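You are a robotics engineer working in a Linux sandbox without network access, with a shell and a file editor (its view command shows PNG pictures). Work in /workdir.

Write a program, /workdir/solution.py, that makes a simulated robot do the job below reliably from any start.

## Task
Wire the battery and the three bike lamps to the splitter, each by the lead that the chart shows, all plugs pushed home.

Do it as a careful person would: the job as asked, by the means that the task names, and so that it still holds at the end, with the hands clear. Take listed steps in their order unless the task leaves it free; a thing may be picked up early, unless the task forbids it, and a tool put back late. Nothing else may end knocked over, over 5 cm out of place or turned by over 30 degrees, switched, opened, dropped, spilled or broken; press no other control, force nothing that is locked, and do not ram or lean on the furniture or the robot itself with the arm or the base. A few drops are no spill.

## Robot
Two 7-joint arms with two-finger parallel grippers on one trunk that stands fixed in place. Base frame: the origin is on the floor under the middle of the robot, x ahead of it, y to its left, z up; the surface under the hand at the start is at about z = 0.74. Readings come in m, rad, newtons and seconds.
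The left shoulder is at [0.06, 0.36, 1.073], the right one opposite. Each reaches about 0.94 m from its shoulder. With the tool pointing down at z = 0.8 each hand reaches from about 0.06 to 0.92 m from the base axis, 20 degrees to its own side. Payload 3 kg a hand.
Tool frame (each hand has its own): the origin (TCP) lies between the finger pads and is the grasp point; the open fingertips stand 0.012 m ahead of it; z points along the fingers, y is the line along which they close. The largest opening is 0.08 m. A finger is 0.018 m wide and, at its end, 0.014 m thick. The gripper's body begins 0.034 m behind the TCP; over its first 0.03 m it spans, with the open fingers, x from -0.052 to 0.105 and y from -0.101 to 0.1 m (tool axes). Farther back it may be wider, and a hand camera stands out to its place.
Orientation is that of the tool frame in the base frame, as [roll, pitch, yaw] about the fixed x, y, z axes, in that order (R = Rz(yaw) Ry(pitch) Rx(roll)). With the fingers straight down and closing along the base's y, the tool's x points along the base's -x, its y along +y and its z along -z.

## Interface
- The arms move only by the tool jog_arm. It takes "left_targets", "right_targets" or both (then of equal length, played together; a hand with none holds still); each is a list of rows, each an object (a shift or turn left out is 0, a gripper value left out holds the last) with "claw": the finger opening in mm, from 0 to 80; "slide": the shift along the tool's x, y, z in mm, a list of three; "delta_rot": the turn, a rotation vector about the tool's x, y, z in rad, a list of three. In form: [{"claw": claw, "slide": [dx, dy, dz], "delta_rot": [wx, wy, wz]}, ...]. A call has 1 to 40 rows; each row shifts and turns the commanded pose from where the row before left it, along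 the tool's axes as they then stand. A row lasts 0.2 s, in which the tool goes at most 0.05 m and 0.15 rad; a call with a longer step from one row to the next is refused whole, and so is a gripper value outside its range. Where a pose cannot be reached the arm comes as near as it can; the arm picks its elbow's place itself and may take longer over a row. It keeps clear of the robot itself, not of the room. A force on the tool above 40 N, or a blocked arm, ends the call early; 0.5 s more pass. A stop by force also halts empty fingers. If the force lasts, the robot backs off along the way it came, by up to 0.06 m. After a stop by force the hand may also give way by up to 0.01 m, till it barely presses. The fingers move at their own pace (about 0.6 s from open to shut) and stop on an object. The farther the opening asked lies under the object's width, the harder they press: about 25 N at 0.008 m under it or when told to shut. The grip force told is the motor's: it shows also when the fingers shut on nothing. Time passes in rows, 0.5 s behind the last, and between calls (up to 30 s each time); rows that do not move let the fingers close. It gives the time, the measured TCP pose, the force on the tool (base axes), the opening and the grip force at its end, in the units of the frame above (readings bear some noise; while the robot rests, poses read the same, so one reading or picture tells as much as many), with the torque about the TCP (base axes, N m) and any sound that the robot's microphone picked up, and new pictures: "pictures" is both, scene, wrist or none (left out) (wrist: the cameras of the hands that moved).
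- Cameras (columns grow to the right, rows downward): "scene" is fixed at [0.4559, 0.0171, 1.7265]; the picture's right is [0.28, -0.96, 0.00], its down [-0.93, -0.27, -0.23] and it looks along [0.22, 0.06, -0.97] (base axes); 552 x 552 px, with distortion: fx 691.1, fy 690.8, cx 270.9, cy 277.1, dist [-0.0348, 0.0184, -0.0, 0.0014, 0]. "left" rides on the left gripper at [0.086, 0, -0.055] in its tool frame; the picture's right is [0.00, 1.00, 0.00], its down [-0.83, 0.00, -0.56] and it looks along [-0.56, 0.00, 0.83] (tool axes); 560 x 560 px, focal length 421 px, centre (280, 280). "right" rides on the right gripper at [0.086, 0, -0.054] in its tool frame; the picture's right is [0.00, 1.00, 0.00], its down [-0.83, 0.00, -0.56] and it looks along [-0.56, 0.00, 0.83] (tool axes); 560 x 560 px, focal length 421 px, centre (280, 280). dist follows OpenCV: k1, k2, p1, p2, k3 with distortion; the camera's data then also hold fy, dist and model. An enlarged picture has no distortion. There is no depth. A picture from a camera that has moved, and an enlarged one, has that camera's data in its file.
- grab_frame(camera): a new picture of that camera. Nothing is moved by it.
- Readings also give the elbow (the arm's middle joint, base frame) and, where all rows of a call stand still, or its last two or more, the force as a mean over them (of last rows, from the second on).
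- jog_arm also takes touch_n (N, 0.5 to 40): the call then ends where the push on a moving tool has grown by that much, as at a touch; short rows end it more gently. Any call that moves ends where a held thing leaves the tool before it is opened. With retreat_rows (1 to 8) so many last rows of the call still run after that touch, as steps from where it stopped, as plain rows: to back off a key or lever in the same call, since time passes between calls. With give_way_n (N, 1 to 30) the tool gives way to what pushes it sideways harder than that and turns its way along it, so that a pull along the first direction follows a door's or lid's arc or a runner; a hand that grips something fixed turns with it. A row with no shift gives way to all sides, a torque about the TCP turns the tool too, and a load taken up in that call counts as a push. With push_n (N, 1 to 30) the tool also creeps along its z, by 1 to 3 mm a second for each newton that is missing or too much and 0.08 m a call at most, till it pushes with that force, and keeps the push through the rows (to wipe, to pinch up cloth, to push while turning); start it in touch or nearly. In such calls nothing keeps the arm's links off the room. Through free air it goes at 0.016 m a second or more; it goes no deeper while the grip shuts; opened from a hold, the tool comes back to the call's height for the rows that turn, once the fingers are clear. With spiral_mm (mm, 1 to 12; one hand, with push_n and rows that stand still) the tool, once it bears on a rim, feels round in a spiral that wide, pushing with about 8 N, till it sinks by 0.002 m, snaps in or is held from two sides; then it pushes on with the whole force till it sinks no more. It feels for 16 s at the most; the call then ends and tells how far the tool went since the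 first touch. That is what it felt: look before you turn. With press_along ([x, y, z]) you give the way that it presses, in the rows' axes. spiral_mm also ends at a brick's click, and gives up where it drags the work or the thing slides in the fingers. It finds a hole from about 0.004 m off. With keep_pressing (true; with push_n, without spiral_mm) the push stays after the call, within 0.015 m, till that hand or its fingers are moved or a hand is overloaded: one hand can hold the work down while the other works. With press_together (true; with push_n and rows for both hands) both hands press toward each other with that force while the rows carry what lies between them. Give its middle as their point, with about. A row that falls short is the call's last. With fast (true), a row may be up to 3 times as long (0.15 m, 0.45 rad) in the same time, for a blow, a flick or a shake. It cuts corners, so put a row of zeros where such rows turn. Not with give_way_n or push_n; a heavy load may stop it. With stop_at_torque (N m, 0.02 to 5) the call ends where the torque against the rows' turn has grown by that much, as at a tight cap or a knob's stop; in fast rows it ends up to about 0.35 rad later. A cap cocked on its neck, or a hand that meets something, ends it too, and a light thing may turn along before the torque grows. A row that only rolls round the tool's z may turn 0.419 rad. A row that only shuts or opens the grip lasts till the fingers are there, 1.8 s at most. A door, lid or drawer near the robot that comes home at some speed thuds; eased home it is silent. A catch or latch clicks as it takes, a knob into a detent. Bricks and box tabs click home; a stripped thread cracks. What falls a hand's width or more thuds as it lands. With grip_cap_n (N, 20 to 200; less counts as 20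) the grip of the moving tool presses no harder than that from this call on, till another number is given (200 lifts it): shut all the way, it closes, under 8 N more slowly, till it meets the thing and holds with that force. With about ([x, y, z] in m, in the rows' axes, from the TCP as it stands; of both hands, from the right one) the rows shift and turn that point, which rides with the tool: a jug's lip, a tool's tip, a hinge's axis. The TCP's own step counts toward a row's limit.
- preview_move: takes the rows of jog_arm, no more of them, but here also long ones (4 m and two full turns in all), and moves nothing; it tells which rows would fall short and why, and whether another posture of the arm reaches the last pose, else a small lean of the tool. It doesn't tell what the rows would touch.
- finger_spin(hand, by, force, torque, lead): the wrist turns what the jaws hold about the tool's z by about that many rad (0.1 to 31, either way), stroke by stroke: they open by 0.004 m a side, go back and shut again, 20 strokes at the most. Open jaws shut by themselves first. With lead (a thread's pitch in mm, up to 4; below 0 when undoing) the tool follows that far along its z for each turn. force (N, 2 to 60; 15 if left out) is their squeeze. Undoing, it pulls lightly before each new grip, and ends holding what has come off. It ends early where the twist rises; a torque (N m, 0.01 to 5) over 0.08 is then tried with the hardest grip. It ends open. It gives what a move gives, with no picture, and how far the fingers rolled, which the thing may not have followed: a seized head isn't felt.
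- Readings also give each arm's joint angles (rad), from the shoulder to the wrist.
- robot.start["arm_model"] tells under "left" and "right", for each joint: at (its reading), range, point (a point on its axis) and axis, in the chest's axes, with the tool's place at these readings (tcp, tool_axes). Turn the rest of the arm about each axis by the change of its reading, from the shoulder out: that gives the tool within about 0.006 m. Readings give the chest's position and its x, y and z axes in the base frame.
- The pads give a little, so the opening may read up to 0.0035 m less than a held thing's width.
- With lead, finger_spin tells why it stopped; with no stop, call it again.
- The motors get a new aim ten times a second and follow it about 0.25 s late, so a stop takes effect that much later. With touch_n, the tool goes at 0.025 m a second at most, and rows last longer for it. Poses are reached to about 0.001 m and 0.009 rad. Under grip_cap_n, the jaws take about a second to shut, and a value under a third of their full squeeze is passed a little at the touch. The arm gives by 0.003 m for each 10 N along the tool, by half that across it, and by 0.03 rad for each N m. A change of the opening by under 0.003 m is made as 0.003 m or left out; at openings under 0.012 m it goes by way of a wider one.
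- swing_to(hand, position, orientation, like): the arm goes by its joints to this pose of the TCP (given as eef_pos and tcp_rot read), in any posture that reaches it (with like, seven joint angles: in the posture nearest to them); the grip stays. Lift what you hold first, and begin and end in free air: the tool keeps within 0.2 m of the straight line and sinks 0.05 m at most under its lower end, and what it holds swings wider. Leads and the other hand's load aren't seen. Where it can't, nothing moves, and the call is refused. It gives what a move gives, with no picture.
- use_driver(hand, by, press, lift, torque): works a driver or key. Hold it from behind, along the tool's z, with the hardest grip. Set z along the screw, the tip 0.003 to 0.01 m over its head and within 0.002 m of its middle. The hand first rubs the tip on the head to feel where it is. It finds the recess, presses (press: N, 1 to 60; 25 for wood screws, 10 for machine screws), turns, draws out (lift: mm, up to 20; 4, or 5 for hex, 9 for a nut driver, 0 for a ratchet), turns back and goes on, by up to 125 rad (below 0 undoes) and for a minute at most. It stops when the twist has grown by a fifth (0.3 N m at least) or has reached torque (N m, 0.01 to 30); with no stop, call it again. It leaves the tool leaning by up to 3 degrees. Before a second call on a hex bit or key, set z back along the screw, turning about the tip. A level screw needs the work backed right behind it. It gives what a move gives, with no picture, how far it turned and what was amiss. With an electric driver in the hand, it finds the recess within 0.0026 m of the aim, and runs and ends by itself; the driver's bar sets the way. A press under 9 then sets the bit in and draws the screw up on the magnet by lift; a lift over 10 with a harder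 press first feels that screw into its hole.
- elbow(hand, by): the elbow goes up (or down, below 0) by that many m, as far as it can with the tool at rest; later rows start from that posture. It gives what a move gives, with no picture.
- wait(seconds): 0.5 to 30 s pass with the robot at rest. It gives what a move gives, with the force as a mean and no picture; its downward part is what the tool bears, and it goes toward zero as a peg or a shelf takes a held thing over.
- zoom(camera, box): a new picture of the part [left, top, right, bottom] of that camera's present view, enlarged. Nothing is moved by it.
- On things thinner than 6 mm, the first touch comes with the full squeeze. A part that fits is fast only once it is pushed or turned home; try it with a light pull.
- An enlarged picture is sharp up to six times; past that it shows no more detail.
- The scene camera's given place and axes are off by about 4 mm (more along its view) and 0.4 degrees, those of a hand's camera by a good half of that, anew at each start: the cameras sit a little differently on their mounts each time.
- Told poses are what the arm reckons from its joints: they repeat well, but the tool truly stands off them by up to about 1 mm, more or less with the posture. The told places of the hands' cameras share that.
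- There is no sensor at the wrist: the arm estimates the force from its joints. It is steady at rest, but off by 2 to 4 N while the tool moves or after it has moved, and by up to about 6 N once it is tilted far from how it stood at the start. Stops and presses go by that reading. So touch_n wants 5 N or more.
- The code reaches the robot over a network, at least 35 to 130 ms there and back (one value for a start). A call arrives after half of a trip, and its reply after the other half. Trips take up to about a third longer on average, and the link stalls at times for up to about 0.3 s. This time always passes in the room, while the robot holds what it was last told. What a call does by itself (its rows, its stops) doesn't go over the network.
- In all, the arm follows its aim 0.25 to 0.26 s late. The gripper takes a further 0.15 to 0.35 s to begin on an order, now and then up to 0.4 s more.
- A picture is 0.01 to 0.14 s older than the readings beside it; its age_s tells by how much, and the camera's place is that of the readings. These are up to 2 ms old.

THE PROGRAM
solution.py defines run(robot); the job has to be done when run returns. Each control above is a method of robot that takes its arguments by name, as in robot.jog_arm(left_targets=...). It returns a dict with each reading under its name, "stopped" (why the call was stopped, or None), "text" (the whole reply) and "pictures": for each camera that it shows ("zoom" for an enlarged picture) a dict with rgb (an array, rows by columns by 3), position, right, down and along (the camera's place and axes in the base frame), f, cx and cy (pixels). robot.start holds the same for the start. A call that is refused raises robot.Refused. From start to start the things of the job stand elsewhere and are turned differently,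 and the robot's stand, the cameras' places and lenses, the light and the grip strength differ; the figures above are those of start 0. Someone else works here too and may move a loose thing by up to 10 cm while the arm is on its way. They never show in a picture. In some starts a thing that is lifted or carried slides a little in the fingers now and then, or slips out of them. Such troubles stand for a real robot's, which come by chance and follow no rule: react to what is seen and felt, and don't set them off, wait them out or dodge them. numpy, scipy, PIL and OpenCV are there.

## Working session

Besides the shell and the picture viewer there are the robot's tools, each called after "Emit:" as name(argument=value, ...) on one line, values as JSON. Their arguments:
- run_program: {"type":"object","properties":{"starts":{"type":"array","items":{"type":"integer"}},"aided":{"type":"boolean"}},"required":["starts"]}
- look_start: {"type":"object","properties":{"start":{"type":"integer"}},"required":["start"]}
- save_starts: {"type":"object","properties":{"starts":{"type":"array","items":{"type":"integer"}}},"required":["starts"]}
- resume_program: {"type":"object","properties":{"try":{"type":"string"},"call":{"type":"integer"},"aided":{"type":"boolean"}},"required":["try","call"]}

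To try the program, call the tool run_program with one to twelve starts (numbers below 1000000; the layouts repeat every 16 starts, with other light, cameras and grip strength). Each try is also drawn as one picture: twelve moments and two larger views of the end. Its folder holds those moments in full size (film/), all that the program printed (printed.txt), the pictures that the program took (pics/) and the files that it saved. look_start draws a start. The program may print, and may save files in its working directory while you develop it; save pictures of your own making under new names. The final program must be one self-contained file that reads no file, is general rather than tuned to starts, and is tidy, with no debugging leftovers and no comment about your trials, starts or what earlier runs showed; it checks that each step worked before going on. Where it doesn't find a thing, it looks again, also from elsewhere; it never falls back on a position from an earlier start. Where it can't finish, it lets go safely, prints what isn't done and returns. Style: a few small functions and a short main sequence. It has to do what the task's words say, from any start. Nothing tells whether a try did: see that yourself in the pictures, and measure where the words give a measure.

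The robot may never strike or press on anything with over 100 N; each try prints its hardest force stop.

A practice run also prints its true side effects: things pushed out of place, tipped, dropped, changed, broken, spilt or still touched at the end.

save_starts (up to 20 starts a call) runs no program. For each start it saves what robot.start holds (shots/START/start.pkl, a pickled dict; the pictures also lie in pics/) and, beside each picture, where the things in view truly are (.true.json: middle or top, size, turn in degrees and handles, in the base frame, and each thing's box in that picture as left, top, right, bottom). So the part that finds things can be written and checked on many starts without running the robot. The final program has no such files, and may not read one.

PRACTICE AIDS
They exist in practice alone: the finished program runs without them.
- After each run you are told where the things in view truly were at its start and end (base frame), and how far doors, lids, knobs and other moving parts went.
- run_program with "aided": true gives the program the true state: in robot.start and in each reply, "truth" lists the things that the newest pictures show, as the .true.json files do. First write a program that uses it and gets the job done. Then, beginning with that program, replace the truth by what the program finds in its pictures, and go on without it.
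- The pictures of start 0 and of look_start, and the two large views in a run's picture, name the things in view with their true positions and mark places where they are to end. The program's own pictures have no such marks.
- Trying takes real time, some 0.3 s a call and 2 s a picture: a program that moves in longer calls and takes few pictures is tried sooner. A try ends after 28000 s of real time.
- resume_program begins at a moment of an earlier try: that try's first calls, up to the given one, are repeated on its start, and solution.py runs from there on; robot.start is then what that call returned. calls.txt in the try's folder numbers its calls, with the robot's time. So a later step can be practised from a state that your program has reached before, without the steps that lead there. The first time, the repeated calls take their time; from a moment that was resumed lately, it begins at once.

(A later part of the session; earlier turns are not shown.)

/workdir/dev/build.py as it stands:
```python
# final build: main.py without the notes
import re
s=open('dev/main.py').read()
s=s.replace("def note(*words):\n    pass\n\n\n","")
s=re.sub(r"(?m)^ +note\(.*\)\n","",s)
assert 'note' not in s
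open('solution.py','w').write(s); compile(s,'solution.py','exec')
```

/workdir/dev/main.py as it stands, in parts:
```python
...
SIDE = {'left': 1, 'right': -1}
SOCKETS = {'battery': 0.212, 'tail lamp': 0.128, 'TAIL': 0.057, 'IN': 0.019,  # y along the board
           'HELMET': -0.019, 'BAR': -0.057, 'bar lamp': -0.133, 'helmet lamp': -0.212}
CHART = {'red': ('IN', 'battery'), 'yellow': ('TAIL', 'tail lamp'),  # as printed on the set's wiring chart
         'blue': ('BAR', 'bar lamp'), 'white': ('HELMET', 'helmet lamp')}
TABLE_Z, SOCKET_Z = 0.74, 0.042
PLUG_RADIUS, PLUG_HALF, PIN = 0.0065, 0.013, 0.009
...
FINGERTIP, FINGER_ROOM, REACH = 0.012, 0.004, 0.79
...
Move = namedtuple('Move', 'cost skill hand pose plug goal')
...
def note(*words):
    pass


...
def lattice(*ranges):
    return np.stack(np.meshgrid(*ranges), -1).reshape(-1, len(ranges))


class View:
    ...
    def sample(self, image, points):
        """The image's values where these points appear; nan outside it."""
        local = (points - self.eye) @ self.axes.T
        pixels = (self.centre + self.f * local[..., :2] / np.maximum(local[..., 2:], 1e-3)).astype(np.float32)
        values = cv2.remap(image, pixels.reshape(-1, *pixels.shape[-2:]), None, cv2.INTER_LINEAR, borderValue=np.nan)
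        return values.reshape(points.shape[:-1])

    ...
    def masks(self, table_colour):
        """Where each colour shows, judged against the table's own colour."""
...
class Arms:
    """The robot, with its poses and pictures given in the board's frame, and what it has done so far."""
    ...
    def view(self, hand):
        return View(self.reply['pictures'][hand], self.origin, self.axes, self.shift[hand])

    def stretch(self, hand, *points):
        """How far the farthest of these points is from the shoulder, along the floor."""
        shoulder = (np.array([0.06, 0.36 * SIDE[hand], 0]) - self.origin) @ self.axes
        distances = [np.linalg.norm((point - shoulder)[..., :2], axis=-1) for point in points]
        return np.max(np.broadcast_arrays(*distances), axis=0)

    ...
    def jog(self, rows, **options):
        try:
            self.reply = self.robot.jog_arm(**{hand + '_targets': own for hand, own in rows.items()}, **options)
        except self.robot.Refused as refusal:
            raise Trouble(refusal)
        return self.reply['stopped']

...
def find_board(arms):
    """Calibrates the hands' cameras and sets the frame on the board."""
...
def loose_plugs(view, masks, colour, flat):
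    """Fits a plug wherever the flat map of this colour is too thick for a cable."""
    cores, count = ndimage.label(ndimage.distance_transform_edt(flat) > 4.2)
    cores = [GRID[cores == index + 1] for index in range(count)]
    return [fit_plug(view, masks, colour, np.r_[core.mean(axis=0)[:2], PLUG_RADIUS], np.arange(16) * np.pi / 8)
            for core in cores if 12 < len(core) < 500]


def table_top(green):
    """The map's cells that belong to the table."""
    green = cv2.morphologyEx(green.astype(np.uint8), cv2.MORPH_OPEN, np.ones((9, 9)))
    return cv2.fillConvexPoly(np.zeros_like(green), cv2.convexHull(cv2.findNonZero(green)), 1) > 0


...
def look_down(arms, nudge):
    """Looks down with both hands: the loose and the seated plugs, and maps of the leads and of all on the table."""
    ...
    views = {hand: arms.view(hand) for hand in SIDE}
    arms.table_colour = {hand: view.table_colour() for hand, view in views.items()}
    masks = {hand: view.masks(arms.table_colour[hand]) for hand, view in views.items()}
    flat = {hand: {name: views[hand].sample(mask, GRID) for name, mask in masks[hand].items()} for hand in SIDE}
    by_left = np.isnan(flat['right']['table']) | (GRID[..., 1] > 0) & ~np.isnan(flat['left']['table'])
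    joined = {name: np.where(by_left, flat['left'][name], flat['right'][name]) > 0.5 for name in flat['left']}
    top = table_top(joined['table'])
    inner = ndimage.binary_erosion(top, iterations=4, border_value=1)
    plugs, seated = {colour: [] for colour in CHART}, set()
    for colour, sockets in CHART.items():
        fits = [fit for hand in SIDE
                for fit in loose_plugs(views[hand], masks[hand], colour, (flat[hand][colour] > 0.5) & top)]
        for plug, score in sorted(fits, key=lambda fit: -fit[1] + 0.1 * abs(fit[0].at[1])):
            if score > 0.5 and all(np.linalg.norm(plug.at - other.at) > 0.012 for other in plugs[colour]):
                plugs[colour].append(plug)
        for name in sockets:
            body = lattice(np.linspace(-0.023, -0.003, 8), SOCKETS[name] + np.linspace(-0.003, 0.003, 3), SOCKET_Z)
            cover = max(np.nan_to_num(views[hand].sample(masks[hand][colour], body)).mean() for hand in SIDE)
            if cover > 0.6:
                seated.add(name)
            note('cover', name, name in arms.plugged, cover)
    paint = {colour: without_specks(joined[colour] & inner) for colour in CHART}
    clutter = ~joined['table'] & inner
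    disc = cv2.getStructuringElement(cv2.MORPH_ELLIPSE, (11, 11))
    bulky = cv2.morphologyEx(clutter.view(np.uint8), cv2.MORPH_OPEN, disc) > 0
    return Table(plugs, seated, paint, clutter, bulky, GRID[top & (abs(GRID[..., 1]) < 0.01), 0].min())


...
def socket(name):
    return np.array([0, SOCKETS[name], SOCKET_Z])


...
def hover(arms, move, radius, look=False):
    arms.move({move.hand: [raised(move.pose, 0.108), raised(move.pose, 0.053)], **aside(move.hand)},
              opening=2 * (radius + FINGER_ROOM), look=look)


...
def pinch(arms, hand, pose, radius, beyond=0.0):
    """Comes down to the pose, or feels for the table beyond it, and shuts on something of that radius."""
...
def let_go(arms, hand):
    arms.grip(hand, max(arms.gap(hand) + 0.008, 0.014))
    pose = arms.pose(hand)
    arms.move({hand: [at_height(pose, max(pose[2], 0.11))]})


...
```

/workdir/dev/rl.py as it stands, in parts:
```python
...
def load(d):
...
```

```bash
cd /workdir; python - <<'E'
s=open('dev/main.py').read()
a=s.index("    plugs, seated = {colour: [] for colour in CHART}, set()\n"); b=s.index("    paint = {colour: without_specks")
s=s[:a]+'''    plugs = {colour: distinct(fit for hand in SIDE for fit in
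                              loose_plugs(views[hand], masks[hand], colour, (flat[hand][colour] > 0.5) & top))
             for colour in CHART}
    seated = {name for colour, names in CHART.items() for name in names
              if any(sits_in(views[hand], masks[hand][colour], name) for hand in SIDE)}
'''+s[b:]
s=s.replace('''def table_top(green):''','''def distinct(fits):
    """The plugs that fit well, each only once."""
    plugs = []
    for plug, score in sorted(fits, key=lambda fit: -fit[1] + 0.1 * abs(fit[0].at[1])):
        if score > 0.5 and all(np.linalg.norm(plug.at - other.at) > 0.012 for other in plugs):
            plugs.append(plug)
    return plugs


def sits_in(view, paint, name):
    """Whether a plug's body of this paint shows right in front of the socket."""
    body = lattice(np.linspace(-0.023, -0.003, 8), SOCKETS[name] + np.linspace(-0.003, 0.003, 3), SOCKET_Z)
    return np.nan_to_num(view.sample(paint, body)).mean() > 0.6


def table_top(green):''')
open('dev/main.py','w').write(s)
E
python dev/build.py; awk 'length>120 {print FNR": "$0}' solution.py
cat > /tmp/eq.py <<'E'
import sys; sys.path.insert(0,'dev'); sys.path.insert(0,'.')
import numpy as np, rl, main_v4 as A, solution as B
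class R: start={}
D=rl.load('runs/014_start54'); n=0
for i,(name,kw,r) in enumerate(D['log']):
    P=r.get('pictures') or {}
    if i>1 and len(P)==2 and min(r['left_eef_pos'][2],r['right_eef_pos'][2])>1.0 and i%3==0:
        out=[]
        for M in (A,B):
            a=M.Arms(R); a.reply=dict(r,pictures={h:rl.pic(p) for h,p in P.items()}); a.shift=D['shift']; a.origin=D['origin']; a.axes=D['axes']; a.move=lambda *x,**k:None
            t=M.look_down(a,0)
            out.append((sorted(t.seated),[(p.colour,*np.round(p.at,5),round(p.heading,4)) for ps in t.plugs.values() for p in ps],t.bulky.sum(),t.front))
        print(i,out[0]==out[1],len(out[1][0]),len(out[1][1]))
E
python /tmp/eq.py
```

```text
57 True 0 8
66 True 0 8
72 True 0 8
138 True 4 4
168 True 7 1
```

Emit:
run_program(starts=[56,57,58,59,60,61,62,63,1000,2033,31346,777779])

```text
start 56: the program ran to its end; ended at 488 s after 185 calls; force stops 0; side effects: none; picture: runs/017_start56/film.png
truly, at the start (base frame, m): blue lead middle [0.581, -0.028, 0.743]; blue plug middle [0.574, 0.174, 0.746], turned 2.0 degrees; blue plug middle [0.587, -0.23, 0.746], turned -178.0 degrees; red lead middle [0.559, -0.118, 0.743]; red plug middle [0.555, 0.084, 0.746], turned 1.0 degrees; red plug middle [0.564, -0.32, 0.746], turned -179.0 degrees; white lead middle [0.513, -0.102, 0.743]; white plug middle [0.512, 0.099, 0.746], turned 0.0 degrees; white plug middle [0.515, -0.304, 0.746], turned -180.0 degrees; yellow lead middle [0.479, 0.049, 0.743]; yellow plug middle [0.494, 0.25, 0.746], turned -4.0 degrees; yellow plug middle [0.463, -0.152, 0.746], turned 176.0 degrees; pedal platform middle [0.627, 0.36, 0.81], turned -90.0 degrees; wiring chart middle [0.805, -0.104, 0.873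], turned -84.0 degrees
truly, at the end (base frame, m): blue lead middle [0.494, -0.159, 0.763]; blue plug middle [0.599, -0.127, 0.782], turned -90.0 degrees; blue plug middle [0.599, -0.203, 0.782], turned -90.0 degrees; red lead middle [0.503, 0.045, 0.761]; red plug middle [0.599, 0.142, 0.783], turned -89.0 degrees; red plug middle [0.599, -0.051, 0.782], turned -90.0 degrees; white lead middle [0.502, -0.185, 0.768]; white plug middle [0.599, -0.089, 0.782], turned -90.0 degrees; white plug middle [0.599, -0.282, 0.782], turned -90.0 degrees; yellow lead middle [0.495, 0.013, 0.763]; yellow plug middle [0.599, 0.058, 0.782], turned -90.0 degrees; yellow plug middle [0.598, -0.014, 0.783], turned -88.0 degrees; pedal platform middle [0.627, 0.36, 0.81], turned -90.0 degrees; wiring chart middle [0.805, -0.104, 0.873], turned -84.0 degrees
All eight plugs are home.

start 57: the program ran to its end; ended at 524 s after 211 calls; force stops 0; side effects: none; picture: runs/017_start57/film.png
truly, at the start (base frame, m): blue lead middle [0.584, -0.057, 0.743]; blue plug middle [0.566, 0.143, 0.747], turned 17.0 degrees; blue plug middle [0.581, -0.258, 0.746], turned -178.0 degrees; red lead middle [0.575, 0.049, 0.744]; red plug middle [0.583, 0.25, 0.746], turned 0.0 degrees; red plug middle [0.548, -0.15, 0.746], turned 166.0 degrees; white lead middle [0.495, -0.089, 0.743]; white plug middle [0.527, 0.11, 0.746], turned -15.0 degrees; white plug middle [0.478, -0.29, 0.746], turned 175.0 degrees; yellow lead middle [0.488, 0.03, 0.743]; yellow plug middle [0.52, 0.229, 0.747], turned -9.0 degrees; yellow plug middle [0.457, -0.17, 0.747], turned 171.0 degrees; pedal platform middle [0.627, 0.41, 0.81], turned -90.0 degrees; spindle nut middle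 [0.544, 0.44, 0.763], turned -90.0 degrees; wiring chart middle [0.801, -0.035, 0.873], turned -86.0 degrees; orange t-shirt middle [0.527, -0.628, 0.742], its own corners (two of the hem, then the upper outer ends) [[0.759, -0.794, 0.742], [0.759, -0.461, 0.742], [0.412, -0.375, 0.743], [0.412, -0.88, 0.743]], the middle of its top edge [0.324, -0.628, 0.742], 100% lying open
truly, at the end (base frame, m): blue lead middle [0.526, -0.061, 0.769]; blue plug middle [0.599, -0.077, 0.782], turned -91.0 degrees; blue plug middle [0.599, -0.153, 0.782], turned -90.0 degrees; red lead middle [0.508, 0.085, 0.763]; red plug middle [0.597, 0.192, 0.783], turned -90.0 degrees; red plug middle [0.599, -0.001, 0.782], turned -90.0 degrees; white lead middle [0.502, -0.134, 0.766]; white plug middle [0.599, -0.039, 0.782], turned -90.0 degrees; white plug middle [0.599, -0.232, 0.782], turned -90.0 degrees; yellow lead middle [0.495, 0.065, 0.763]; yellow plug middle [0.599, 0.108, 0.782], turned -90.0 degrees; yellow plug middle [0.599, 0.037, 0.782], turned -90.0 degrees; pedal platform middle [0.627, 0.41, 0.81], turned -90.0 degrees; spindle nut middle [0.544, 0.44, 0.763], turned -90.0 degrees; wiring chart middle [0.801, -0.035, 0.873], turned -86.0 degrees
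All eight plugs are home.

start 58: the program ran to its end; ended at 410 s after 157 calls; force stops 0; side effects: none; picture: runs/017_start58/film.png
truly, at the start (base frame, m): blue lead middle [0.555, -0.108, 0.743]; blue plug middle [0.559, 0.094, 0.746], turned -1.0 degrees; blue plug middle [0.55, -0.31, 0.746], turned 179.0 degrees; red lead middle [0.54, 0.008, 0.743]; red plug middle [0.554, 0.209, 0.746], turned -4.0 degrees; red plug middle [0.527, -0.193, 0.746], turned 176.0 degrees; white lead middle [0.499, -0.119, 0.743]; white plug middle [0.495, 0.083, 0.746], turned 1.0 degrees; white plug middle [0.504, -0.321, 0.746], turned -179.0 degrees; yellow lead middle [0.464, 0.025, 0.743]; yellow plug middle [0.498, 0.224, 0.746], turned -10.0 degrees; yellow plug middle [0.43, -0.174, 0.746], turned 170.0 degrees; pedal platform middle [0.627, 0.36, 0.81], turned -90.0 degrees; wiring chart middle [0.81, -0.036, 0.873], turned -96.0 degrees; spindle nut middle [0.544, 0.39, 0.763], turned -90.0 degrees
truly, at the end (base frame, m): blue lead middle [0.494, -0.159, 0.763]; blue plug middle [0.599, -0.127, 0.782], turned -90.0 degrees; blue plug middle [0.599, -0.203, 0.782], turned -90.0 degrees; red lead middle [0.503, 0.046, 0.761]; red plug middle [0.598, 0.142, 0.783], turned -89.0 degrees; red plug middle [0.599, -0.051, 0.782], turned -90.0 degrees; white lead middle [0.502, -0.185, 0.768]; white plug middle [0.599, -0.089, 0.782], turned -90.0 degrees; white plug middle [0.599, -0.282, 0.783], turned -90.0 degrees; yellow lead middle [0.495, 0.014, 0.762]; yellow plug middle [0.599, 0.058, 0.782], turned -90.0 degrees; yellow plug middle [0.599, -0.013, 0.782], turned -90.0 degrees; pedal platform middle [0.627, 0.36, 0.81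], turned -90.0 degrees; spindle nut middle [0.544, 0.39, 0.763], turned -90.0 degrees; wiring chart middle [0.81, -0.036, 0.873], turned -96.0 degrees
All eight plugs are home.

start 59: the program ran to its end; ended at 536 s after 210 calls; force stops 0; side effects: none; picture: runs/017_start59/film.png
truly, at the start (base frame, m): blue lead middle [0.637, 0.021, 0.743]; blue plug middle [0.639, 0.223, 0.746], turned -1.0 degrees; blue plug middle [0.634, -0.18, 0.746], turned 179.0 degrees; red lead middle [0.597, 0.113, 0.743]; red plug middle [0.593, 0.315, 0.746], turned 1.0 degrees; red plug middle [0.603, -0.088, 0.746], turned -179.0 degrees; white lead middle [0.553, 0.015, 0.743]; white plug middle [0.564, 0.217, 0.746], turned -3.0 degrees; white plug middle [0.543, -0.186, 0.746], turned 177.0 degrees; yellow lead middle [0.53, 0.162, 0.743]; yellow plug middle [0.523, 0.363, 0.746], turned 2.0 degrees; yellow plug middle [0.536, -0.04, 0.746], turned -178.0 degrees; pedal platform middle [0.677, 0.51, 0.81], turned -90.0 degrees; spindle nut middle [0.594, 0.54, 0.763], turned -90.0 degrees; wiring chart middle [0.856, 0.161, 0.873], turned -84.0 degrees
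truly, at the end (base frame, m): blue lead middle [0.544, -0.01, 0.764]; blue plug middle [0.648, 0.023, 0.782], turned -90.0 degrees; blue plug middle [0.649, -0.053, 0.782], turned -91.0 degrees; red lead middle [0.553, 0.195, 0.761]; red plug middle [0.649, 0.292, 0.783], turned -88.0 degrees; red plug middle [0.649, 0.099, 0.782], turned -90.0 degrees; white lead middle [0.552, -0.037, 0.769]; white plug middle [0.649, 0.061, 0.782], turned -90.0 degrees; white plug middle [0.649, -0.132, 0.782], turned -90.0 degrees; yellow lead middle [0.545, 0.165, 0.763]; yellow plug middle [0.649, 0.208, 0.782], turned -90.0 degrees; yellow plug middle [0.649, 0.137, 0.782], turned -91.0 degrees; pedal platform middle [0.677, 0.51, 0.81], turned -90.0 degrees; wiring chart middle [0.856, 0.161, 0.873], turned -84.0 degrees
All eight plugs are home.

start 60: the program ran to its end; ended at 418 s after 160 calls; force stops 1, the hardest at 40 N; side effects: none; picture: runs/017_start60/film.png
truly, at the start (base frame, m): blue lead middle [0.63, -0.103, 0.743]; blue plug middle [0.615, 0.098, 0.746], turned 4.0 degrees; blue plug middle [0.645, -0.305, 0.746], turned -176.0 degrees; red lead middle [0.595, 0.029, 0.743]; red plug middle [0.589, 0.23, 0.746], turned 2.0 degrees; red plug middle [0.603, -0.173, 0.746], turned -178.0 degrees; white lead middle [0.562, -0.084, 0.743]; white plug middle [0.56, 0.117, 0.746], turned 1.0 degrees; white plug middle [0.565, -0.286, 0.746], turned -179.0 degrees; yellow lead middle [0.481, -0.052, 0.743]; yellow plug middle [0.51, 0.148, 0.746], turned -9.0 degrees; yellow plug middle [0.451, -0.251, 0.746], turned 171.0 degrees; pedal platform middle [0.677, 0.36, 0.81], turned -90.0 degrees; spindle nut middle [0.594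, 0.39, 0.763], turned -90.0 degrees; wiring chart middle [0.863, 0.04, 0.873], turned -87.0 degrees
truly, at the end (base frame, m): blue lead middle [0.544, -0.158, 0.763]; blue plug middle [0.649, -0.127, 0.782], turned -90.0 degrees; blue plug middle [0.649, -0.203, 0.782], turned -90.0 degrees; red lead middle [0.554, 0.047, 0.76]; red plug middle [0.649, 0.142, 0.782], turned -90.0 degrees; red plug middle [0.649, -0.051, 0.782], turned -90.0 degrees; white lead middle [0.552, -0.185, 0.768]; white plug middle [0.649, -0.089, 0.782], turned -90.0 degrees; white plug middle [0.649, -0.282, 0.782], turned -90.0 degrees; yellow lead middle [0.545, 0.016, 0.763]; yellow plug middle [0.648, 0.058, 0.783], turned -90.0 degrees; yellow plug middle [0.649, -0.013, 0.782], turned -90.0 degrees; pedal platform middle [0.677, 0.36, 0.81], turned -90.0 degrees; wiring chart middle [0.863, 0.04, 0.873], turned -87.0 degrees; spindle nut middle [0.594, 0.39, 0.763], turned -90.0 degrees
All eight plugs are home.

start 61: the program ran to its end; ended at 452 s after 175 calls; force stops 0; side effects: none; picture: runs/017_start61/film.png
truly, at the start (base frame, m): blue lead middle [0.642, -0.083, 0.743]; blue plug middle [0.635, 0.119, 0.746], turned 2.0 degrees; blue plug middle [0.65, -0.285, 0.746], turned -179.0 degrees; red lead middle [0.575, 0.017, 0.743]; red plug middle [0.576, 0.218, 0.746], turned 0.0 degrees; red plug middle [0.575, -0.185, 0.746], turned 180.0 degrees; white lead middle [0.555, -0.062, 0.743]; white plug middle [0.555, 0.14, 0.746], turned 0.0 degrees; white plug middle [0.556, -0.263, 0.746], turned -180.0 degrees; yellow lead middle [0.516, 0.043, 0.743]; yellow plug middle [0.534, 0.244, 0.746], turned -5.0 degrees; yellow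 plug middle [0.497, -0.158, 0.746], turned 175.0 degrees; pedal platform middle [0.677, 0.41, 0.81], turned -90.0 degrees; wiring chart middle [0.882, 0.064, 0.873], turned -91.0 degrees
truly, at the end (base frame, m): blue lead middle [0.544, -0.109, 0.762]; blue plug middle [0.649, -0.077, 0.782], turned -90.0 degrees; blue plug middle [0.649, -0.153, 0.782], turned -90.0 degrees; red lead middle [0.554, 0.095, 0.76]; red plug middle [0.649, 0.192, 0.782], turned -90.0 degrees; red plug middle [0.649, -0.001, 0.782], turned -89.0 degrees; white lead middle [0.552, -0.137, 0.768]; white plug middle [0.649, -0.039, 0.782], turned -90.0 degrees; white plug middle [0.649, -0.232, 0.782], turned -89.0 degrees; yellow lead middle [0.545, 0.065, 0.762]; yellow plug middle [0.649, 0.108, 0.782], turned -90.0 degrees; yellow plug middle [0.649, 0.037, 0.782], turned -90.0 degrees; pedal platform middle [0.677, 0.41, 0.81], turned -90.0 degrees; wiring chart middle [0.882, 0.064, 0.873], turned -91.0 degrees
All eight plugs are home.

start 62: the program ran to its end; ended at 444 s after 177 calls; force stops 1, the hardest at 40 N; side effects: none; picture: runs/017_start62/film.png
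truly, at the start (base frame, m): blue lead middle [0.588, -0.06, 0.743]; blue plug middle [0.58, 0.142, 0.746], turned 2.0 degrees; blue plug middle [0.595, -0.262, 0.746], turned -178.0 degrees; red lead middle [0.547, 0.058, 0.743]; red plug middle [0.552, 0.26, 0.746], turned -1.0 degrees; red plug middle [0.544, -0.144, 0.746], turned 179.0 degrees; white lead middle [0.468, -0.07, 0.744]; white plug middle [0.499, 0.13, 0.746], turned -4.0 degrees; white plug middle [0.45, -0.269, 0.746], turned -179.0 degrees; yellow lead middle [0.489, -0.083, 0.743]; yellow plug middle [0.441, 0.112, 0.746], turned 9.0 degrees; yellow plug middle [0.525, -0.281, 0.746], turned -175.0 degrees; pedal platform middle [0.627, 0.41, 0.81], turned -90.0 degrees; spindle nut middle [0.544, 0.44, 0.763], turned -90.0 degrees; wiring chart middle [0.808, -0.046, 0.873], turned -97.0 degrees; orange t-shirt middle [0.527, -0.628, 0.742], its own corners (two of the hem, then the upper outer ends) [[0.759, -0.794, 0.742], [0.759, -0.461, 0.742], [0.412, -0.375, 0.743], [0.412, -0.88, 0.743]], the middle of its top edge [0.324, -0.628, 0.742], 100% lying open
truly, at the end (base frame, m): blue lead middle [0.494, -0.106, 0.763]; blue plug middle [0.599, -0.077, 0.782], turned -90.0 degrees; blue plug middle [0.599, -0.153, 0.782], turned -89.0 degrees; red lead middle [0.503, 0.095, 0.76]; red plug middle [0.599, 0.192, 0.782], turned -90.0 degrees; red plug middle [0.599, -0.001, 0.782], turned -90.0 degrees; white lead middle [0.502, -0.135, 0.768]; white plug middle [0.599, -0.039, 0.782], turned -90.0 degrees; white plug middle [0.599, -0.232, 0.782], turned -90.0 degrees; yellow lead middle [0.495, 0.064, 0.762]; yellow plug middle [0.599, 0.108, 0.782], turned -90.0 degrees; yellow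 plug middle [0.599, 0.037, 0.782], turned -90.0 degrees; pedal platform middle [0.627, 0.41, 0.81], turned -90.0 degrees; spindle nut middle [0.544, 0.44, 0.763], turned -90.0 degrees; wiring chart middle [0.808, -0.046, 0.873], turned -97.0 degrees
All eight plugs are home.

start 63: the program ran to its end; ended at 399 s after 160 calls; force stops 0; side effects: none; picture: runs/017_start63/film.png
truly, at the start (base frame, m): blue lead middle [0.602, -0.127, 0.743]; blue plug middle [0.605, 0.075, 0.746], turned -1.0 degrees; blue plug middle [0.598, -0.328, 0.746], turned 179.0 degrees; red lead middle [0.564, -0.015, 0.743]; red plug middle [0.56, 0.187, 0.746], turned 3.0 degrees; red plug middle [0.568, -0.217, 0.746], turned -179.0 degrees; white lead middle [0.542, -0.127, 0.743]; white plug middle [0.53, 0.074, 0.746], turned 10.0 degrees; white plug middle [0.537, -0.328, 0.746], turned 178.0 degrees; yellow lead middle [0.488, -0.112, 0.743]; yellow plug middle [0.507, 0.089, 0.746], turned -5.0 degrees; yellow plug middle [0.469, -0.313, 0.746], turned 175.0 degrees; pedal platform middle [0.677, 0.36, 0.81], turned -90.0 degrees; wiring chart middle [0.844, -0.133, 0.873], turned -92.0 degrees
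truly, at the end (base frame, m): blue lead middle [0.544, -0.159, 0.762]; blue plug middle [0.649, -0.127, 0.782], turned -90.0 degrees; blue plug middle [0.649, -0.203, 0.782], turned -90.0 degrees; red lead middle [0.554, 0.046, 0.76]; red plug middle [0.649, 0.142, 0.782], turned -90.0 degrees; red plug middle [0.649, -0.051, 0.782], turned -90.0 degrees; white lead middle [0.552, -0.185, 0.767]; white plug middle [0.649, -0.089, 0.782], turned -90.0 degrees; white plug middle [0.649, -0.282, 0.782], turned -90.0 degrees; yellow lead middle [0.545, 0.014, 0.762]; yellow plug middle [0.649, 0.058, 0.782], turned -90.0 degrees; yellow plug middle [0.649, -0.013, 0.782], turned -90.0 degrees; pedal platform middle [0.677, 0.36, 0.81], turned -90.0 degrees; wiring chart middle [0.844, -0.133, 0.873], turned -92.0 degrees
All eight plugs are home.

start 1000: the program ran to its end; ended at 462 s after 179 calls; force stops 0; side effects: none; picture: runs/017_start1000/film.png
truly, at the start (base frame, m): blue lead middle [0.581, -0.028, 0.743]; blue plug middle [0.574, 0.174, 0.746], turned 2.0 degrees; blue plug middle [0.587, -0.229, 0.746], turned -178.0 degrees; red lead middle [0.559, -0.118, 0.743]; red plug middle [0.555, 0.084, 0.746], turned 1.0 degrees; red plug middle [0.564, -0.32, 0.746], turned -179.0 degrees; white lead middle [0.513, -0.102, 0.743]; white plug middle [0.512, 0.1, 0.746], turned 1.0 degrees; white plug middle [0.515, -0.304, 0.746], turned -180.0 degrees; yellow lead middle [0.479, 0.049, 0.743]; yellow plug middle [0.494, 0.251, 0.746], turned -4.0 degrees; yellow plug middle [0.463, -0.152, 0.746], turned 176.0 degrees; pedal platform middle [0.627, 0.36, 0.81], turned -90.0 degrees; spindle nut middle [0.544, 0.39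, 0.763], turned -90.0 degrees; wiring chart middle [0.805, -0.103, 0.873], turned -84.0 degrees; orange t-shirt middle [0.527, -0.678, 0.742], its own corners (two of the hem, then the upper outer ends) [[0.759, -0.844, 0.742], [0.759, -0.511, 0.742], [0.412, -0.425, 0.743], [0.412, -0.93, 0.743]], the middle of its top edge [0.324, -0.678, 0.742], 100% lying open
truly, at the end (base frame, m): blue lead middle [0.493, -0.159, 0.764]; blue plug middle [0.599, -0.127, 0.782], turned -90.0 degrees; blue plug middle [0.599, -0.203, 0.782], turned -90.0 degrees; red lead middle [0.504, 0.047, 0.76]; red plug middle [0.599, 0.142, 0.782], turned -90.0 degrees; red plug middle [0.599, -0.051, 0.782], turned -90.0 degrees; white lead middle [0.501, -0.185, 0.769]; white plug middle [0.599, -0.089, 0.782], turned -90.0 degrees; white plug middle [0.599, -0.282, 0.782], turned -90.0 degrees; yellow lead middle [0.495, 0.014, 0.762]; yellow plug middle [0.599, 0.058, 0.782], turned -90.0 degrees; yellow plug middle [0.599, -0.013, 0.782], turned -90.0 degrees; pedal platform middle [0.627, 0.36, 0.81], turned -90.0 degrees; wiring chart middle [0.805, -0.103, 0.873], turned -84.0 degrees
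All eight plugs are home.

start 2033: the program ran to its end; ended at 465 s after 177 calls; force stops 0; side effects: none; picture: runs/017_start2033/film.png
truly, at the start (base frame, m): blue lead middle [0.642, 0.003, 0.743]; blue plug middle [0.64, 0.205, 0.746], turned 0.0 degrees; blue plug middle [0.643, -0.199, 0.746], turned -180.0 degrees; red lead middle [0.597, 0.072, 0.743]; red plug middle [0.607, 0.273, 0.746], turned -2.0 degrees; red plug middle [0.59, -0.13, 0.746], turned 179.0 degrees; white lead middle [0.572, -0.029, 0.743]; white plug middle [0.547, 0.171, 0.746], turned 7.0 degrees; white plug middle [0.598, -0.229, 0.746], turned -172.0 degrees; yellow lead middle [0.477, 0.007, 0.743]; yellow plug middle [0.477, 0.209, 0.746], turned 0.0 degrees; yellow plug middle [0.476, -0.194, 0.746], turned 180.0 degrees; pedal platform middle [0.677, 0.46, 0.81], turned -90.0 degrees; wiring chart middle [0.856, 0.087, 0.873], turned -88.0 degrees
truly, at the end (base frame, m): blue lead middle [0.544, -0.058, 0.763]; blue plug middle [0.649, -0.026, 0.782], turned -91.0 degrees; blue plug middle [0.649, -0.103, 0.782], turned -90.0 degrees; red lead middle [0.553, 0.146, 0.76]; red plug middle [0.649, 0.242, 0.782], turned -90.0 degrees; red plug middle [0.649, 0.049, 0.782], turned -90.0 degrees; white lead middle [0.552, -0.085, 0.768]; white plug middle [0.649, 0.011, 0.782], turned -90.0 degrees; white plug middle [0.649, -0.182, 0.782], turned -90.0 degrees; yellow lead middle [0.545, 0.114, 0.762]; yellow plug middle [0.649, 0.158, 0.782], turned -90.0 degrees; yellow plug middle [0.649, 0.087, 0.782], turned -90.0 degrees; pedal platform middle [0.677, 0.46, 0.81], turned -90.0 degrees; wiring chart middle [0.856, 0.087, 0.873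], turned -88.0 degrees
All eight plugs are home.

start 31346: the program ran to its end; ended at 503 s after 191 calls; force stops 0; side effects: none; picture: runs/017_start31346/film.png
truly, at the start (base frame, m): blue lead middle [0.577, -0.024, 0.744]; blue plug middle [0.57, 0.178, 0.747], turned 1.0 degrees; blue plug middle [0.58, -0.226, 0.746], turned -179.0 degrees; red lead middle [0.563, 0.044, 0.743]; red plug middle [0.595, 0.243, 0.746], turned -8.0 degrees; red plug middle [0.534, -0.156, 0.746], turned 171.0 degrees; white lead middle [0.482, -0.076, 0.744]; white plug middle [0.442, 0.12, 0.746], turned 7.0 degrees; white plug middle [0.518, -0.274, 0.746], turned -170.0 degrees; yellow lead middle [0.496, 0.033, 0.743]; yellow plug middle [0.507, 0.235, 0.746], turned -5.0 degrees; yellow plug middle [0.473, -0.167, 0.746], turned 172.0 degrees; pedal platform middle [0.627, 0.41, 0.81], turned -90.0 degrees; spindle nut middle [0.544, 0.44, 0.763], turned -90.0 degrees; wiring chart middle [0.831, 0.003, 0.873], turned -91.0 degrees
truly, at the end (base frame, m): blue lead middle [0.495, -0.119, 0.764]; blue plug middle [0.599, -0.077, 0.782], turned 90.0 degrees; blue plug middle [0.599, -0.153, 0.782], turned 90.0 degrees; red lead middle [0.503, 0.094, 0.761]; red plug middle [0.598, 0.193, 0.782], turned -85.0 degrees; red plug middle [0.599, -0.001, 0.782], turned -90.0 degrees; white lead middle [0.501, -0.135, 0.77]; white plug middle [0.599, -0.039, 0.782], turned -89.0 degrees; white plug middle [0.599, -0.232, 0.782], turned -90.0 degrees; yellow lead middle [0.495, 0.064, 0.763]; yellow plug middle [0.599, 0.108, 0.782], turned -90.0 degrees; yellow plug middle [0.599, 0.037, 0.782], turned -90.0 degrees; pedal platform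 middle [0.627, 0.41, 0.81], turned -90.0 degrees; spindle nut middle [0.544, 0.44, 0.763], turned -90.0 degrees; wiring chart middle [0.831, 0.003, 0.873], turned -91.0 degrees
All eight plugs are home.

start 777779: the program ran to its end; ended at 467 s after 185 calls; force stops 0; side effects: none; picture: runs/017_start777779/film.png
truly, at the start (base frame, m): blue lead middle [0.586, -0.015, 0.743]; blue plug middle [0.592, 0.187, 0.746], turned -2.0 degrees; blue plug middle [0.578, -0.217, 0.746], turned 178.0 degrees; red lead middle [0.548, 0.081, 0.744]; red plug middle [0.572, 0.281, 0.746], turned -1.0 degrees; red plug middle [0.526, -0.12, 0.746], turned 177.0 degrees; white lead middle [0.473, -0.035, 0.743]; white plug middle [0.508, 0.163, 0.746], turned -10.0 degrees; white plug middle [0.438, -0.234, 0.746], turned 170.0 degrees; yellow lead middle [0.551, 0.077, 0.743]; yellow plug middle [0.513, 0.274, 0.746], turned 1.0 degrees; yellow plug middle [0.595, -0.12, 0.747], turned -172.0 degrees; pedal platform middle [0.627, 0.46, 0.81], turned -90.0 degrees; spindle nut middle [0.544, 0.49, 0.763], turned -90.0 degrees; wiring chart middle [0.806, 0.037, 0.873], turned -94.0 degrees
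truly, at the end (base frame, m): blue lead middle [0.494, -0.056, 0.763]; blue plug middle [0.599, -0.027, 0.782], turned -90.0 degrees; blue plug middle [0.599, -0.103, 0.782], turned -90.0 degrees; red lead middle [0.502, 0.145, 0.766]; red plug middle [0.599, 0.242, 0.782], turned -90.0 degrees; red plug middle [0.598, 0.049, 0.783], turned -88.0 degrees; white lead middle [0.502, -0.085, 0.768]; white plug middle [0.599, 0.011, 0.782], turned -90.0 degrees; white plug middle [0.599, -0.182, 0.782], turned -90.0 degrees; yellow lead middle [0.495, 0.114, 0.762]; yellow plug middle [0.599, 0.158, 0.782], turned -90.0 degrees; yellow plug middle [0.599, 0.087, 0.782], turned -90.0 degrees; pedal platform middle [0.627, 0.46, 0.81], turned -90.0 degrees; spindle nut middle [0.544, 0.49, 0.763], turned -90.0 degrees; wiring chart middle [0.806, 0.037, 0.873], turned -94.0 degrees
All eight plugs are home.
```

```bash
cd /workdir; cp solution.py dev/final_v1.py; ls runs/017_start57 runs/017_start57/film; for s in 60 62; do grep -vn "jog_arm$" runs/017_start$s/calls.txt | head; cat runs/017_start$s/printed.txt; done; python - <<'E'
for s in (57,60,62):
    L=[l.split() for l in open(f'runs/017_start{s}/calls.txt') if l[0].isdigit()]
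    t=[float(l[1]) for l in L]
    print(s,' '.join(f"{l[0]}:{b-a:.1f}" for l,a,b in zip(L[1:],t,t[1:]) if int(l[0])>len(L)-105))
E
```

```text
runs/017_start57:
calls.txt
film
film.png
pics
printed.txt
solution.py

runs/017_start57/film:
00_0s.png
01_24s.png
02_52s.png
03_76s.png
04_102s.png
05_130s.png
06_173s.png
07_219s.png
08_273s.png
09_339s.png
10_446s.png
11_524s.png
All eight plugs are home.
22:22 56.5 s swing_to
47:47 120.3 s swing_to
All eight plugs are home.
57 107:1.0 108:2.3 109:3.2 110:1.1 111:1.2 112:2.9 113:4.4 114:1.0 115:3.3 116:1.1 117:1.8 118:3.1 119:1.4 120:1.2 121:2.9 122:4.6 123:1.1 124:3.6 125:0.7 126:0.9 127:7.6 128:3.1 129:1.2 130:1.1 131:3.0 132:3.8 133:1.0 134:3.1 135:1.2 136:3.9 137:1.1 138:3.9 139:1.2 140:0.9 141:3.1 142:4.5 143:1.0 144:3.2 145:1.1 146:3.8 147:1.0 148:4.1 149:1.5 150:0.9 151:2.4 152:4.0 153:1.0 154:3.2 155:1.1 156:4.6 157:1.0 158:3.9 159:1.2 160:0.9 161:3.1 162:4.0 163:1.7 164:3.2 165:1.1 166:3.3 167:1.2 168:5.3 169:1.2 170:0.9 171:3.1 172:5.1 173:1.0 174:3.1 175:1.1 176:4.8 177:1.0 178:4.2 179:1.2 180:0.9 181:2.4 182:3.8 183:1.0 184:3.1 185:1.1 186:4.0 187:1.0 188:4.0 189:1.5 190:0.9 191:2.3 192:4.4 193:1.2 194:3.1 195:1.2 196:4.9 197:1.1 198:5.2 199:1.1 200:1.0 201:3.1 202:4.1 203:1.2 204:2.9 205:1.2 206:3.7 207:1.8 208:4.1 209:1.1 210:1.0 211:2.5
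60 56:5.3 57:1.0 58:3.2 59:1.3 60:1.8 61:3.2 62:1.5 63:1.1 64:3.2 65:4.2 66:5.1 67:0.8 68:4.3 69:3.2 70:3.3 71:4.8 72:2.1 73:1.1 74:1.2 75:2.4 76:3.6 77:4.2 78:0.8 79:3.6 80:2.4 81:4.8 82:1.0 83:3.0 84:1.2 85:5.2 86:1.1 87:4.2 88:1.4 89:1.2 90:3.1 91:4.5 92:1.1 93:3.1 94:1.2 95:4.0 96:1.1 97:4.0 98:1.2 99:1.1 100:2.4 101:5.1 102:1.7 103:3.2 104:1.0 105:4.8 106:1.1 107:5.2 108:1.5 109:0.9 110:3.2 111:4.6 112:1.2 113:2.9 114:1.2 115:4.0 116:1.1 117:4.2 118:1.5 119:1.0 120:2.3 121:4.4 122:1.3 123:3.1 124:1.0 125:4.8 126:1.1 127:5.9 128:1.2 129:1.1 130:2.4 131:3.9 132:1.0 133:3.2 134:1.2 135:4.0 136:1.1 137:4.5 138:1.1 139:1.0 140:2.4 141:4.0 142:1.1 143:3.1 144:1.2 145:5.1 146:1.1 147:4.2 148:1.0 149:1.0 150:2.3 151:3.3 152:1.0 153:3.2 154:1.2 155:3.8 156:1.1 157:10.3 158:1.7 159:1.0 160:2.5
62 73:4.4 74:0.7 75:3.6 76:2.4 77:3.2 78:4.2 79:0.8 80:3.5 81:2.5 82:4.7 83:1.1 84:4.4 85:0.7 86:1.0 87:2.5 88:3.2 89:1.0 90:1.1 91:3.0 92:3.5 93:3.7 94:0.8 95:3.5 96:3.1 97:5.1 98:1.1 99:2.9 100:1.2 101:5.2 102:1.1 103:4.8 104:1.0 105:1.0 106:3.1 107:4.2 108:1.0 109:3.2 110:0.8 111:1.2 112:3.5 113:1.2 114:4.8 115:1.0 116:1.1 117:3.2 118:4.7 119:1.1 120:3.1 121:1.0 122:5.1 123:1.2 124:4.7 125:1.5 126:0.9 127:2.5 128:4.1 129:1.0 130:3.2 131:1.1 132:4.0 133:1.2 134:4.2 135:1.5 136:1.0 137:3.1 138:4.2 139:1.0 140:3.2 141:1.2 142:5.1 143:1.1 144:4.0 145:1.5 146:0.9 147:2.4 148:3.6 149:1.2 150:3.2 151:1.2 152:3.9 153:1.1 154:4.5 155:1.6 156:1.0 157:2.4 158:4.0 159:1.0 160:3.2 161:1.1 162:4.8 163:1.1 164:4.9 165:1.5 166:0.9 167:2.4 168:3.3 169:1.2 170:3.1 171:1.2 172:3.8 173:1.3 174:3.8 175:1.5 176:0.9 177:3.2
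```

View /workdir/runs/017_start57/film.png

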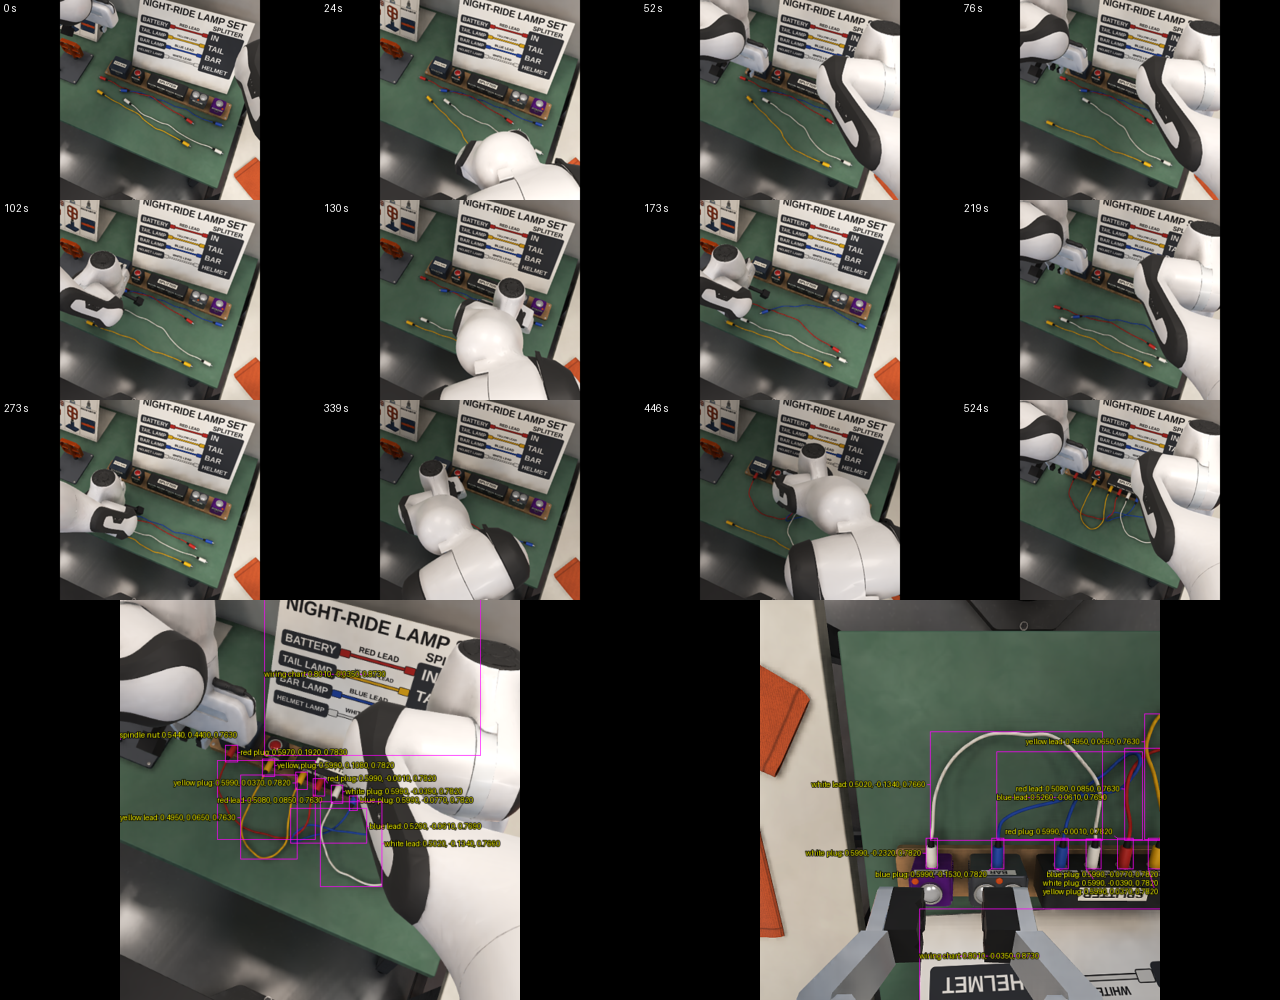

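```bash
cd /workdir; cat > dev/pull.py <<'E'

def _truth(arms):
    out=[]
    for t in arms.reply.get('truth') or []:
        s=str(t)
        if 'plug' in s: out.append(s[:150])
    return out
def _test(arms, name):
    hand = min(SIDE, key=lambda hand: arms.stretch(hand, socket(name)))
    at = socket(name) - (PLUG_HALF + 0.002, 0, 0)
    pose = np.r_[at + (-0.002, 0, FINGERTIP - PLUG_RADIUS), 0, 0]
    hover(arms, Move(0, None, hand, pose, None, None), PLUG_RADIUS)
    pinch(arms, hand, pose, PLUG_RADIUS)
    arms.jog({hand: [{}] * 3}, pictures='wrist')
    p0, f0 = arms.pose(hand), np.array(arms.reply[hand + '_force'])
    if name == NAMES[0]: note('truth', str(arms.reply.get('truth'))[:700])
    out = []
    for k in range(14):
        arms.jog({hand: [{'slide': [0.4, 0, 0]}, {}, {}, {}]})
        out.append(f"{(arms.pose(hand) - p0)[0] * 1000:.1f}mm:{(np.array(arms.reply[hand + '_force']) - f0)[0]:.1f}N" + ('!' if arms.reply.get('sound') else ''))
    note('pull', name, ' '.join(out))
    let_go(arms, hand)
def _run(robot):
    arms = Arms(robot); find_board(arms)
    for name in NAMES: _test(arms, name)
    look_down(arms, 0)
E
(cat dev/main.py dev/dbg.py dev/pull.py; echo "NAMES=['battery','tail lamp','helmet lamp']") > solution.py
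```

```text
(no output)
```

Emit:
resume_program(try="017_start57", call=211, aided=true)

```text
start 57: the program ran to its end; ended at 537 s after 5 calls; force stops 0; side effects: none; picture: runs/018_start57/film.png
truly, at the start (base frame, m): blue lead middle [0.584, -0.057, 0.743]; blue plug middle [0.566, 0.143, 0.747], turned 17.0 degrees; blue plug middle [0.581, -0.258, 0.746], turned -178.0 degrees; red lead middle [0.575, 0.049, 0.744]; red plug middle [0.583, 0.25, 0.746], turned 0.0 degrees; red plug middle [0.548, -0.15, 0.746], turned 166.0 degrees; white lead middle [0.495, -0.089, 0.743]; white plug middle [0.527, 0.11, 0.746], turned -15.0 degrees; white plug middle [0.478, -0.29, 0.746], turned 175.0 degrees; yellow lead middle [0.488, 0.03, 0.743]; yellow plug middle [0.52, 0.229, 0.747], turned -9.0 degrees; yellow plug middle [0.457, -0.17, 0.747], turned 171.0 degrees; pedal platform middle [0.627, 0.41, 0.81], turned -90.0 degrees; spindle nut middle [0.544, 0.44, 0.763], turned -90.0 degrees; wiring chart middle [0.801, -0.035, 0.873], turned -86.0 degrees; orange t-shirt middle [0.527, -0.628, 0.742], its own corners (two of the hem, then the upper outer ends) [[0.759, -0.794, 0.742], [0.759, -0.461, 0.742], [0.412, -0.375, 0.743], [0.412, -0.88, 0.743]], the middle of its top edge [0.324, -0.628, 0.742], 100% lying open
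truly, at the end (base frame, m): blue lead middle [0.526, -0.061, 0.769]; blue plug middle [0.599, -0.077, 0.782], turned -91.0 degrees; blue plug middle [0.599, -0.153, 0.782], turned -90.0 degrees; red lead middle [0.508, 0.085, 0.763]; red plug middle [0.597, 0.192, 0.783], turned -90.0 degrees; red plug middle [0.599, -0.001, 0.782], turned -90.0 degrees; white lead middle [0.502, -0.134, 0.766]; white plug middle [0.599, -0.039, 0.782], turned -90.0 degrees; white plug middle [0.599, -0.232, 0.782], turned -90.0 degrees; yellow lead middle [0.495, 0.065, 0.763]; yellow plug middle [0.599, 0.108, 0.782], turned -90.0 degrees; yellow plug middle [0.599, 0.037, 0.782], turned -90.0 degrees; pedal platform middle [0.627, 0.41, 0.81], turned -90.0 degrees; spindle nut middle [0.544, 0.44, 0.763], turned -90.0 degrees; wiring chart middle [0.801, -0.035, 0.873], turned -86.0 degrees
CRASH un(_Spy(robot))
         ~~~~^^^^^^^^^^^^^
  File "solution.py", line 869, in _run
    arms = Arms(robot); find_board(arms)
                        ~~~~~~~~~~^^^^^^
  File "solution.py", line 305, in find_board
    raise Trouble('the board was not found')
<run_path>.Trouble: the board was not found
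```

```bash
cd /workdir; cp dev/final_v1.py solution.py; cut -c1-900 runs/018_start57/notes.txt
```

```text
[530s #2] board [ 0.61  -0.018  0.74   0.   ] 0.2573 (array([ 0.612 , -0.0107,  0.7472,  0.    ]), array([ 0.6038, -0.0106,  0.7417,  0.009 ])) (np.float64(-0.014672837220132351), np.float64(-0.026605479419231415)) {'left': array([ 0.0008, -0.0024, -0.003 ]), 'right': array([ 0.0021, -0.001 , -0.0015])}
[535s #4] board [ 0.61  -0.018  0.74   0.   ] 0.3756 (array([ 0.6133, -0.0102,  0.7458, -0.0096]), array([ 0.6057, -0.0097,  0.7421,  0.009 ])) (np.float64(-0.016519473865628242), np.float64(-0.025719335302710533)) {'left': array([ 0.0008, -0.0024, -0.003 ]), 'right': array([ 0.002 , -0.001 , -0.0015])}
[537s #5] Traceback (most recent call last):
  File "solution.py", line 842, in run
    try: _run(_Spy(robot))
         ~~~~^^^^^^^^^^^^^
  File "solution.py", line 869, in _run
    arms = Arms(robot); find_board(arms)
                        ~~~~~~~~~~^^^^^^
  File "solution.py", line 305, in find_board
    raise Trouble('the board was not found')
<run_path>.Trouble: the board was not found
```

```bash
cd /workdir; sed -i 's/arms = Arms(robot); find_board(arms)/arms = Arms(robot); arms.origin = np.array(ORIGIN)/' dev/pull.py; (cat dev/main.py dev/dbg.py dev/pull.py; echo "NAMES=['battery','tail lamp','helmet lamp']; ORIGIN=[0.6125,-0.02,0.7403]") > solution.py
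```

```text
(no output)
```

Emit:
resume_program(try="017_start57", call=211, aided=true)

```text
start 57: the program ran to its end; ended at 618 s after 64 calls; force stops 0; side effects: none; picture: runs/019_start57/film.png
truly, at the start (base frame, m): blue lead middle [0.584, -0.057, 0.743]; blue plug middle [0.566, 0.143, 0.747], turned 17.0 degrees; blue plug middle [0.581, -0.258, 0.746], turned -178.0 degrees; red lead middle [0.575, 0.049, 0.744]; red plug middle [0.583, 0.25, 0.746], turned 0.0 degrees; red plug middle [0.548, -0.15, 0.746], turned 166.0 degrees; white lead middle [0.495, -0.089, 0.743]; white plug middle [0.527, 0.11, 0.746], turned -15.0 degrees; white plug middle [0.478, -0.29, 0.746], turned 175.0 degrees; yellow lead middle [0.488, 0.03, 0.743]; yellow plug middle [0.52, 0.229, 0.747], turned -9.0 degrees; yellow plug middle [0.457, -0.17, 0.747], turned 171.0 degrees; pedal platform middle [0.627, 0.41, 0.81], turned -90.0 degrees; spindle nut middle [0.544, 0.44, 0.763], turned -90.0 degrees; wiring chart middle [0.801, -0.035, 0.873], turned -86.0 degrees; orange t-shirt middle [0.527, -0.628, 0.742], its own corners (two of the hem, then the upper outer ends) [[0.759, -0.794, 0.742], [0.759, -0.461, 0.742], [0.412, -0.375, 0.743], [0.412, -0.88, 0.743]], the middle of its top edge [0.324, -0.628, 0.742], 100% lying open
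truly, at the end (base frame, m): blue lead middle [0.526, -0.061, 0.769]; blue plug middle [0.599, -0.077, 0.782], turned -91.0 degrees; blue plug middle [0.599, -0.153, 0.782], turned -90.0 degrees; red lead middle [0.507, 0.085, 0.763]; red plug middle [0.595, 0.192, 0.783], turned -91.0 degrees; red plug middle [0.599, -0.001, 0.782], turned -90.0 degrees; white lead middle [0.501, -0.134, 0.766]; white plug middle [0.599, -0.039, 0.782], turned -90.0 degrees; white plug middle [0.596, -0.232, 0.782], turned -90.0 degrees; yellow lead middle [0.494, 0.065, 0.762]; yellow plug middle [0.597, 0.108, 0.782], turned -90.0 degrees; yellow plug middle [0.599, 0.037, 0.782], turned -90.0 degrees; pedal platform middle [0.627, 0.41, 0.81], turned -90.0 degrees; spindle nut middle [0.544, 0.44, 0.763], turned -90.0 degrees; wiring chart middle [0.801, -0.035, 0.873], turned -86.0 degrees
```

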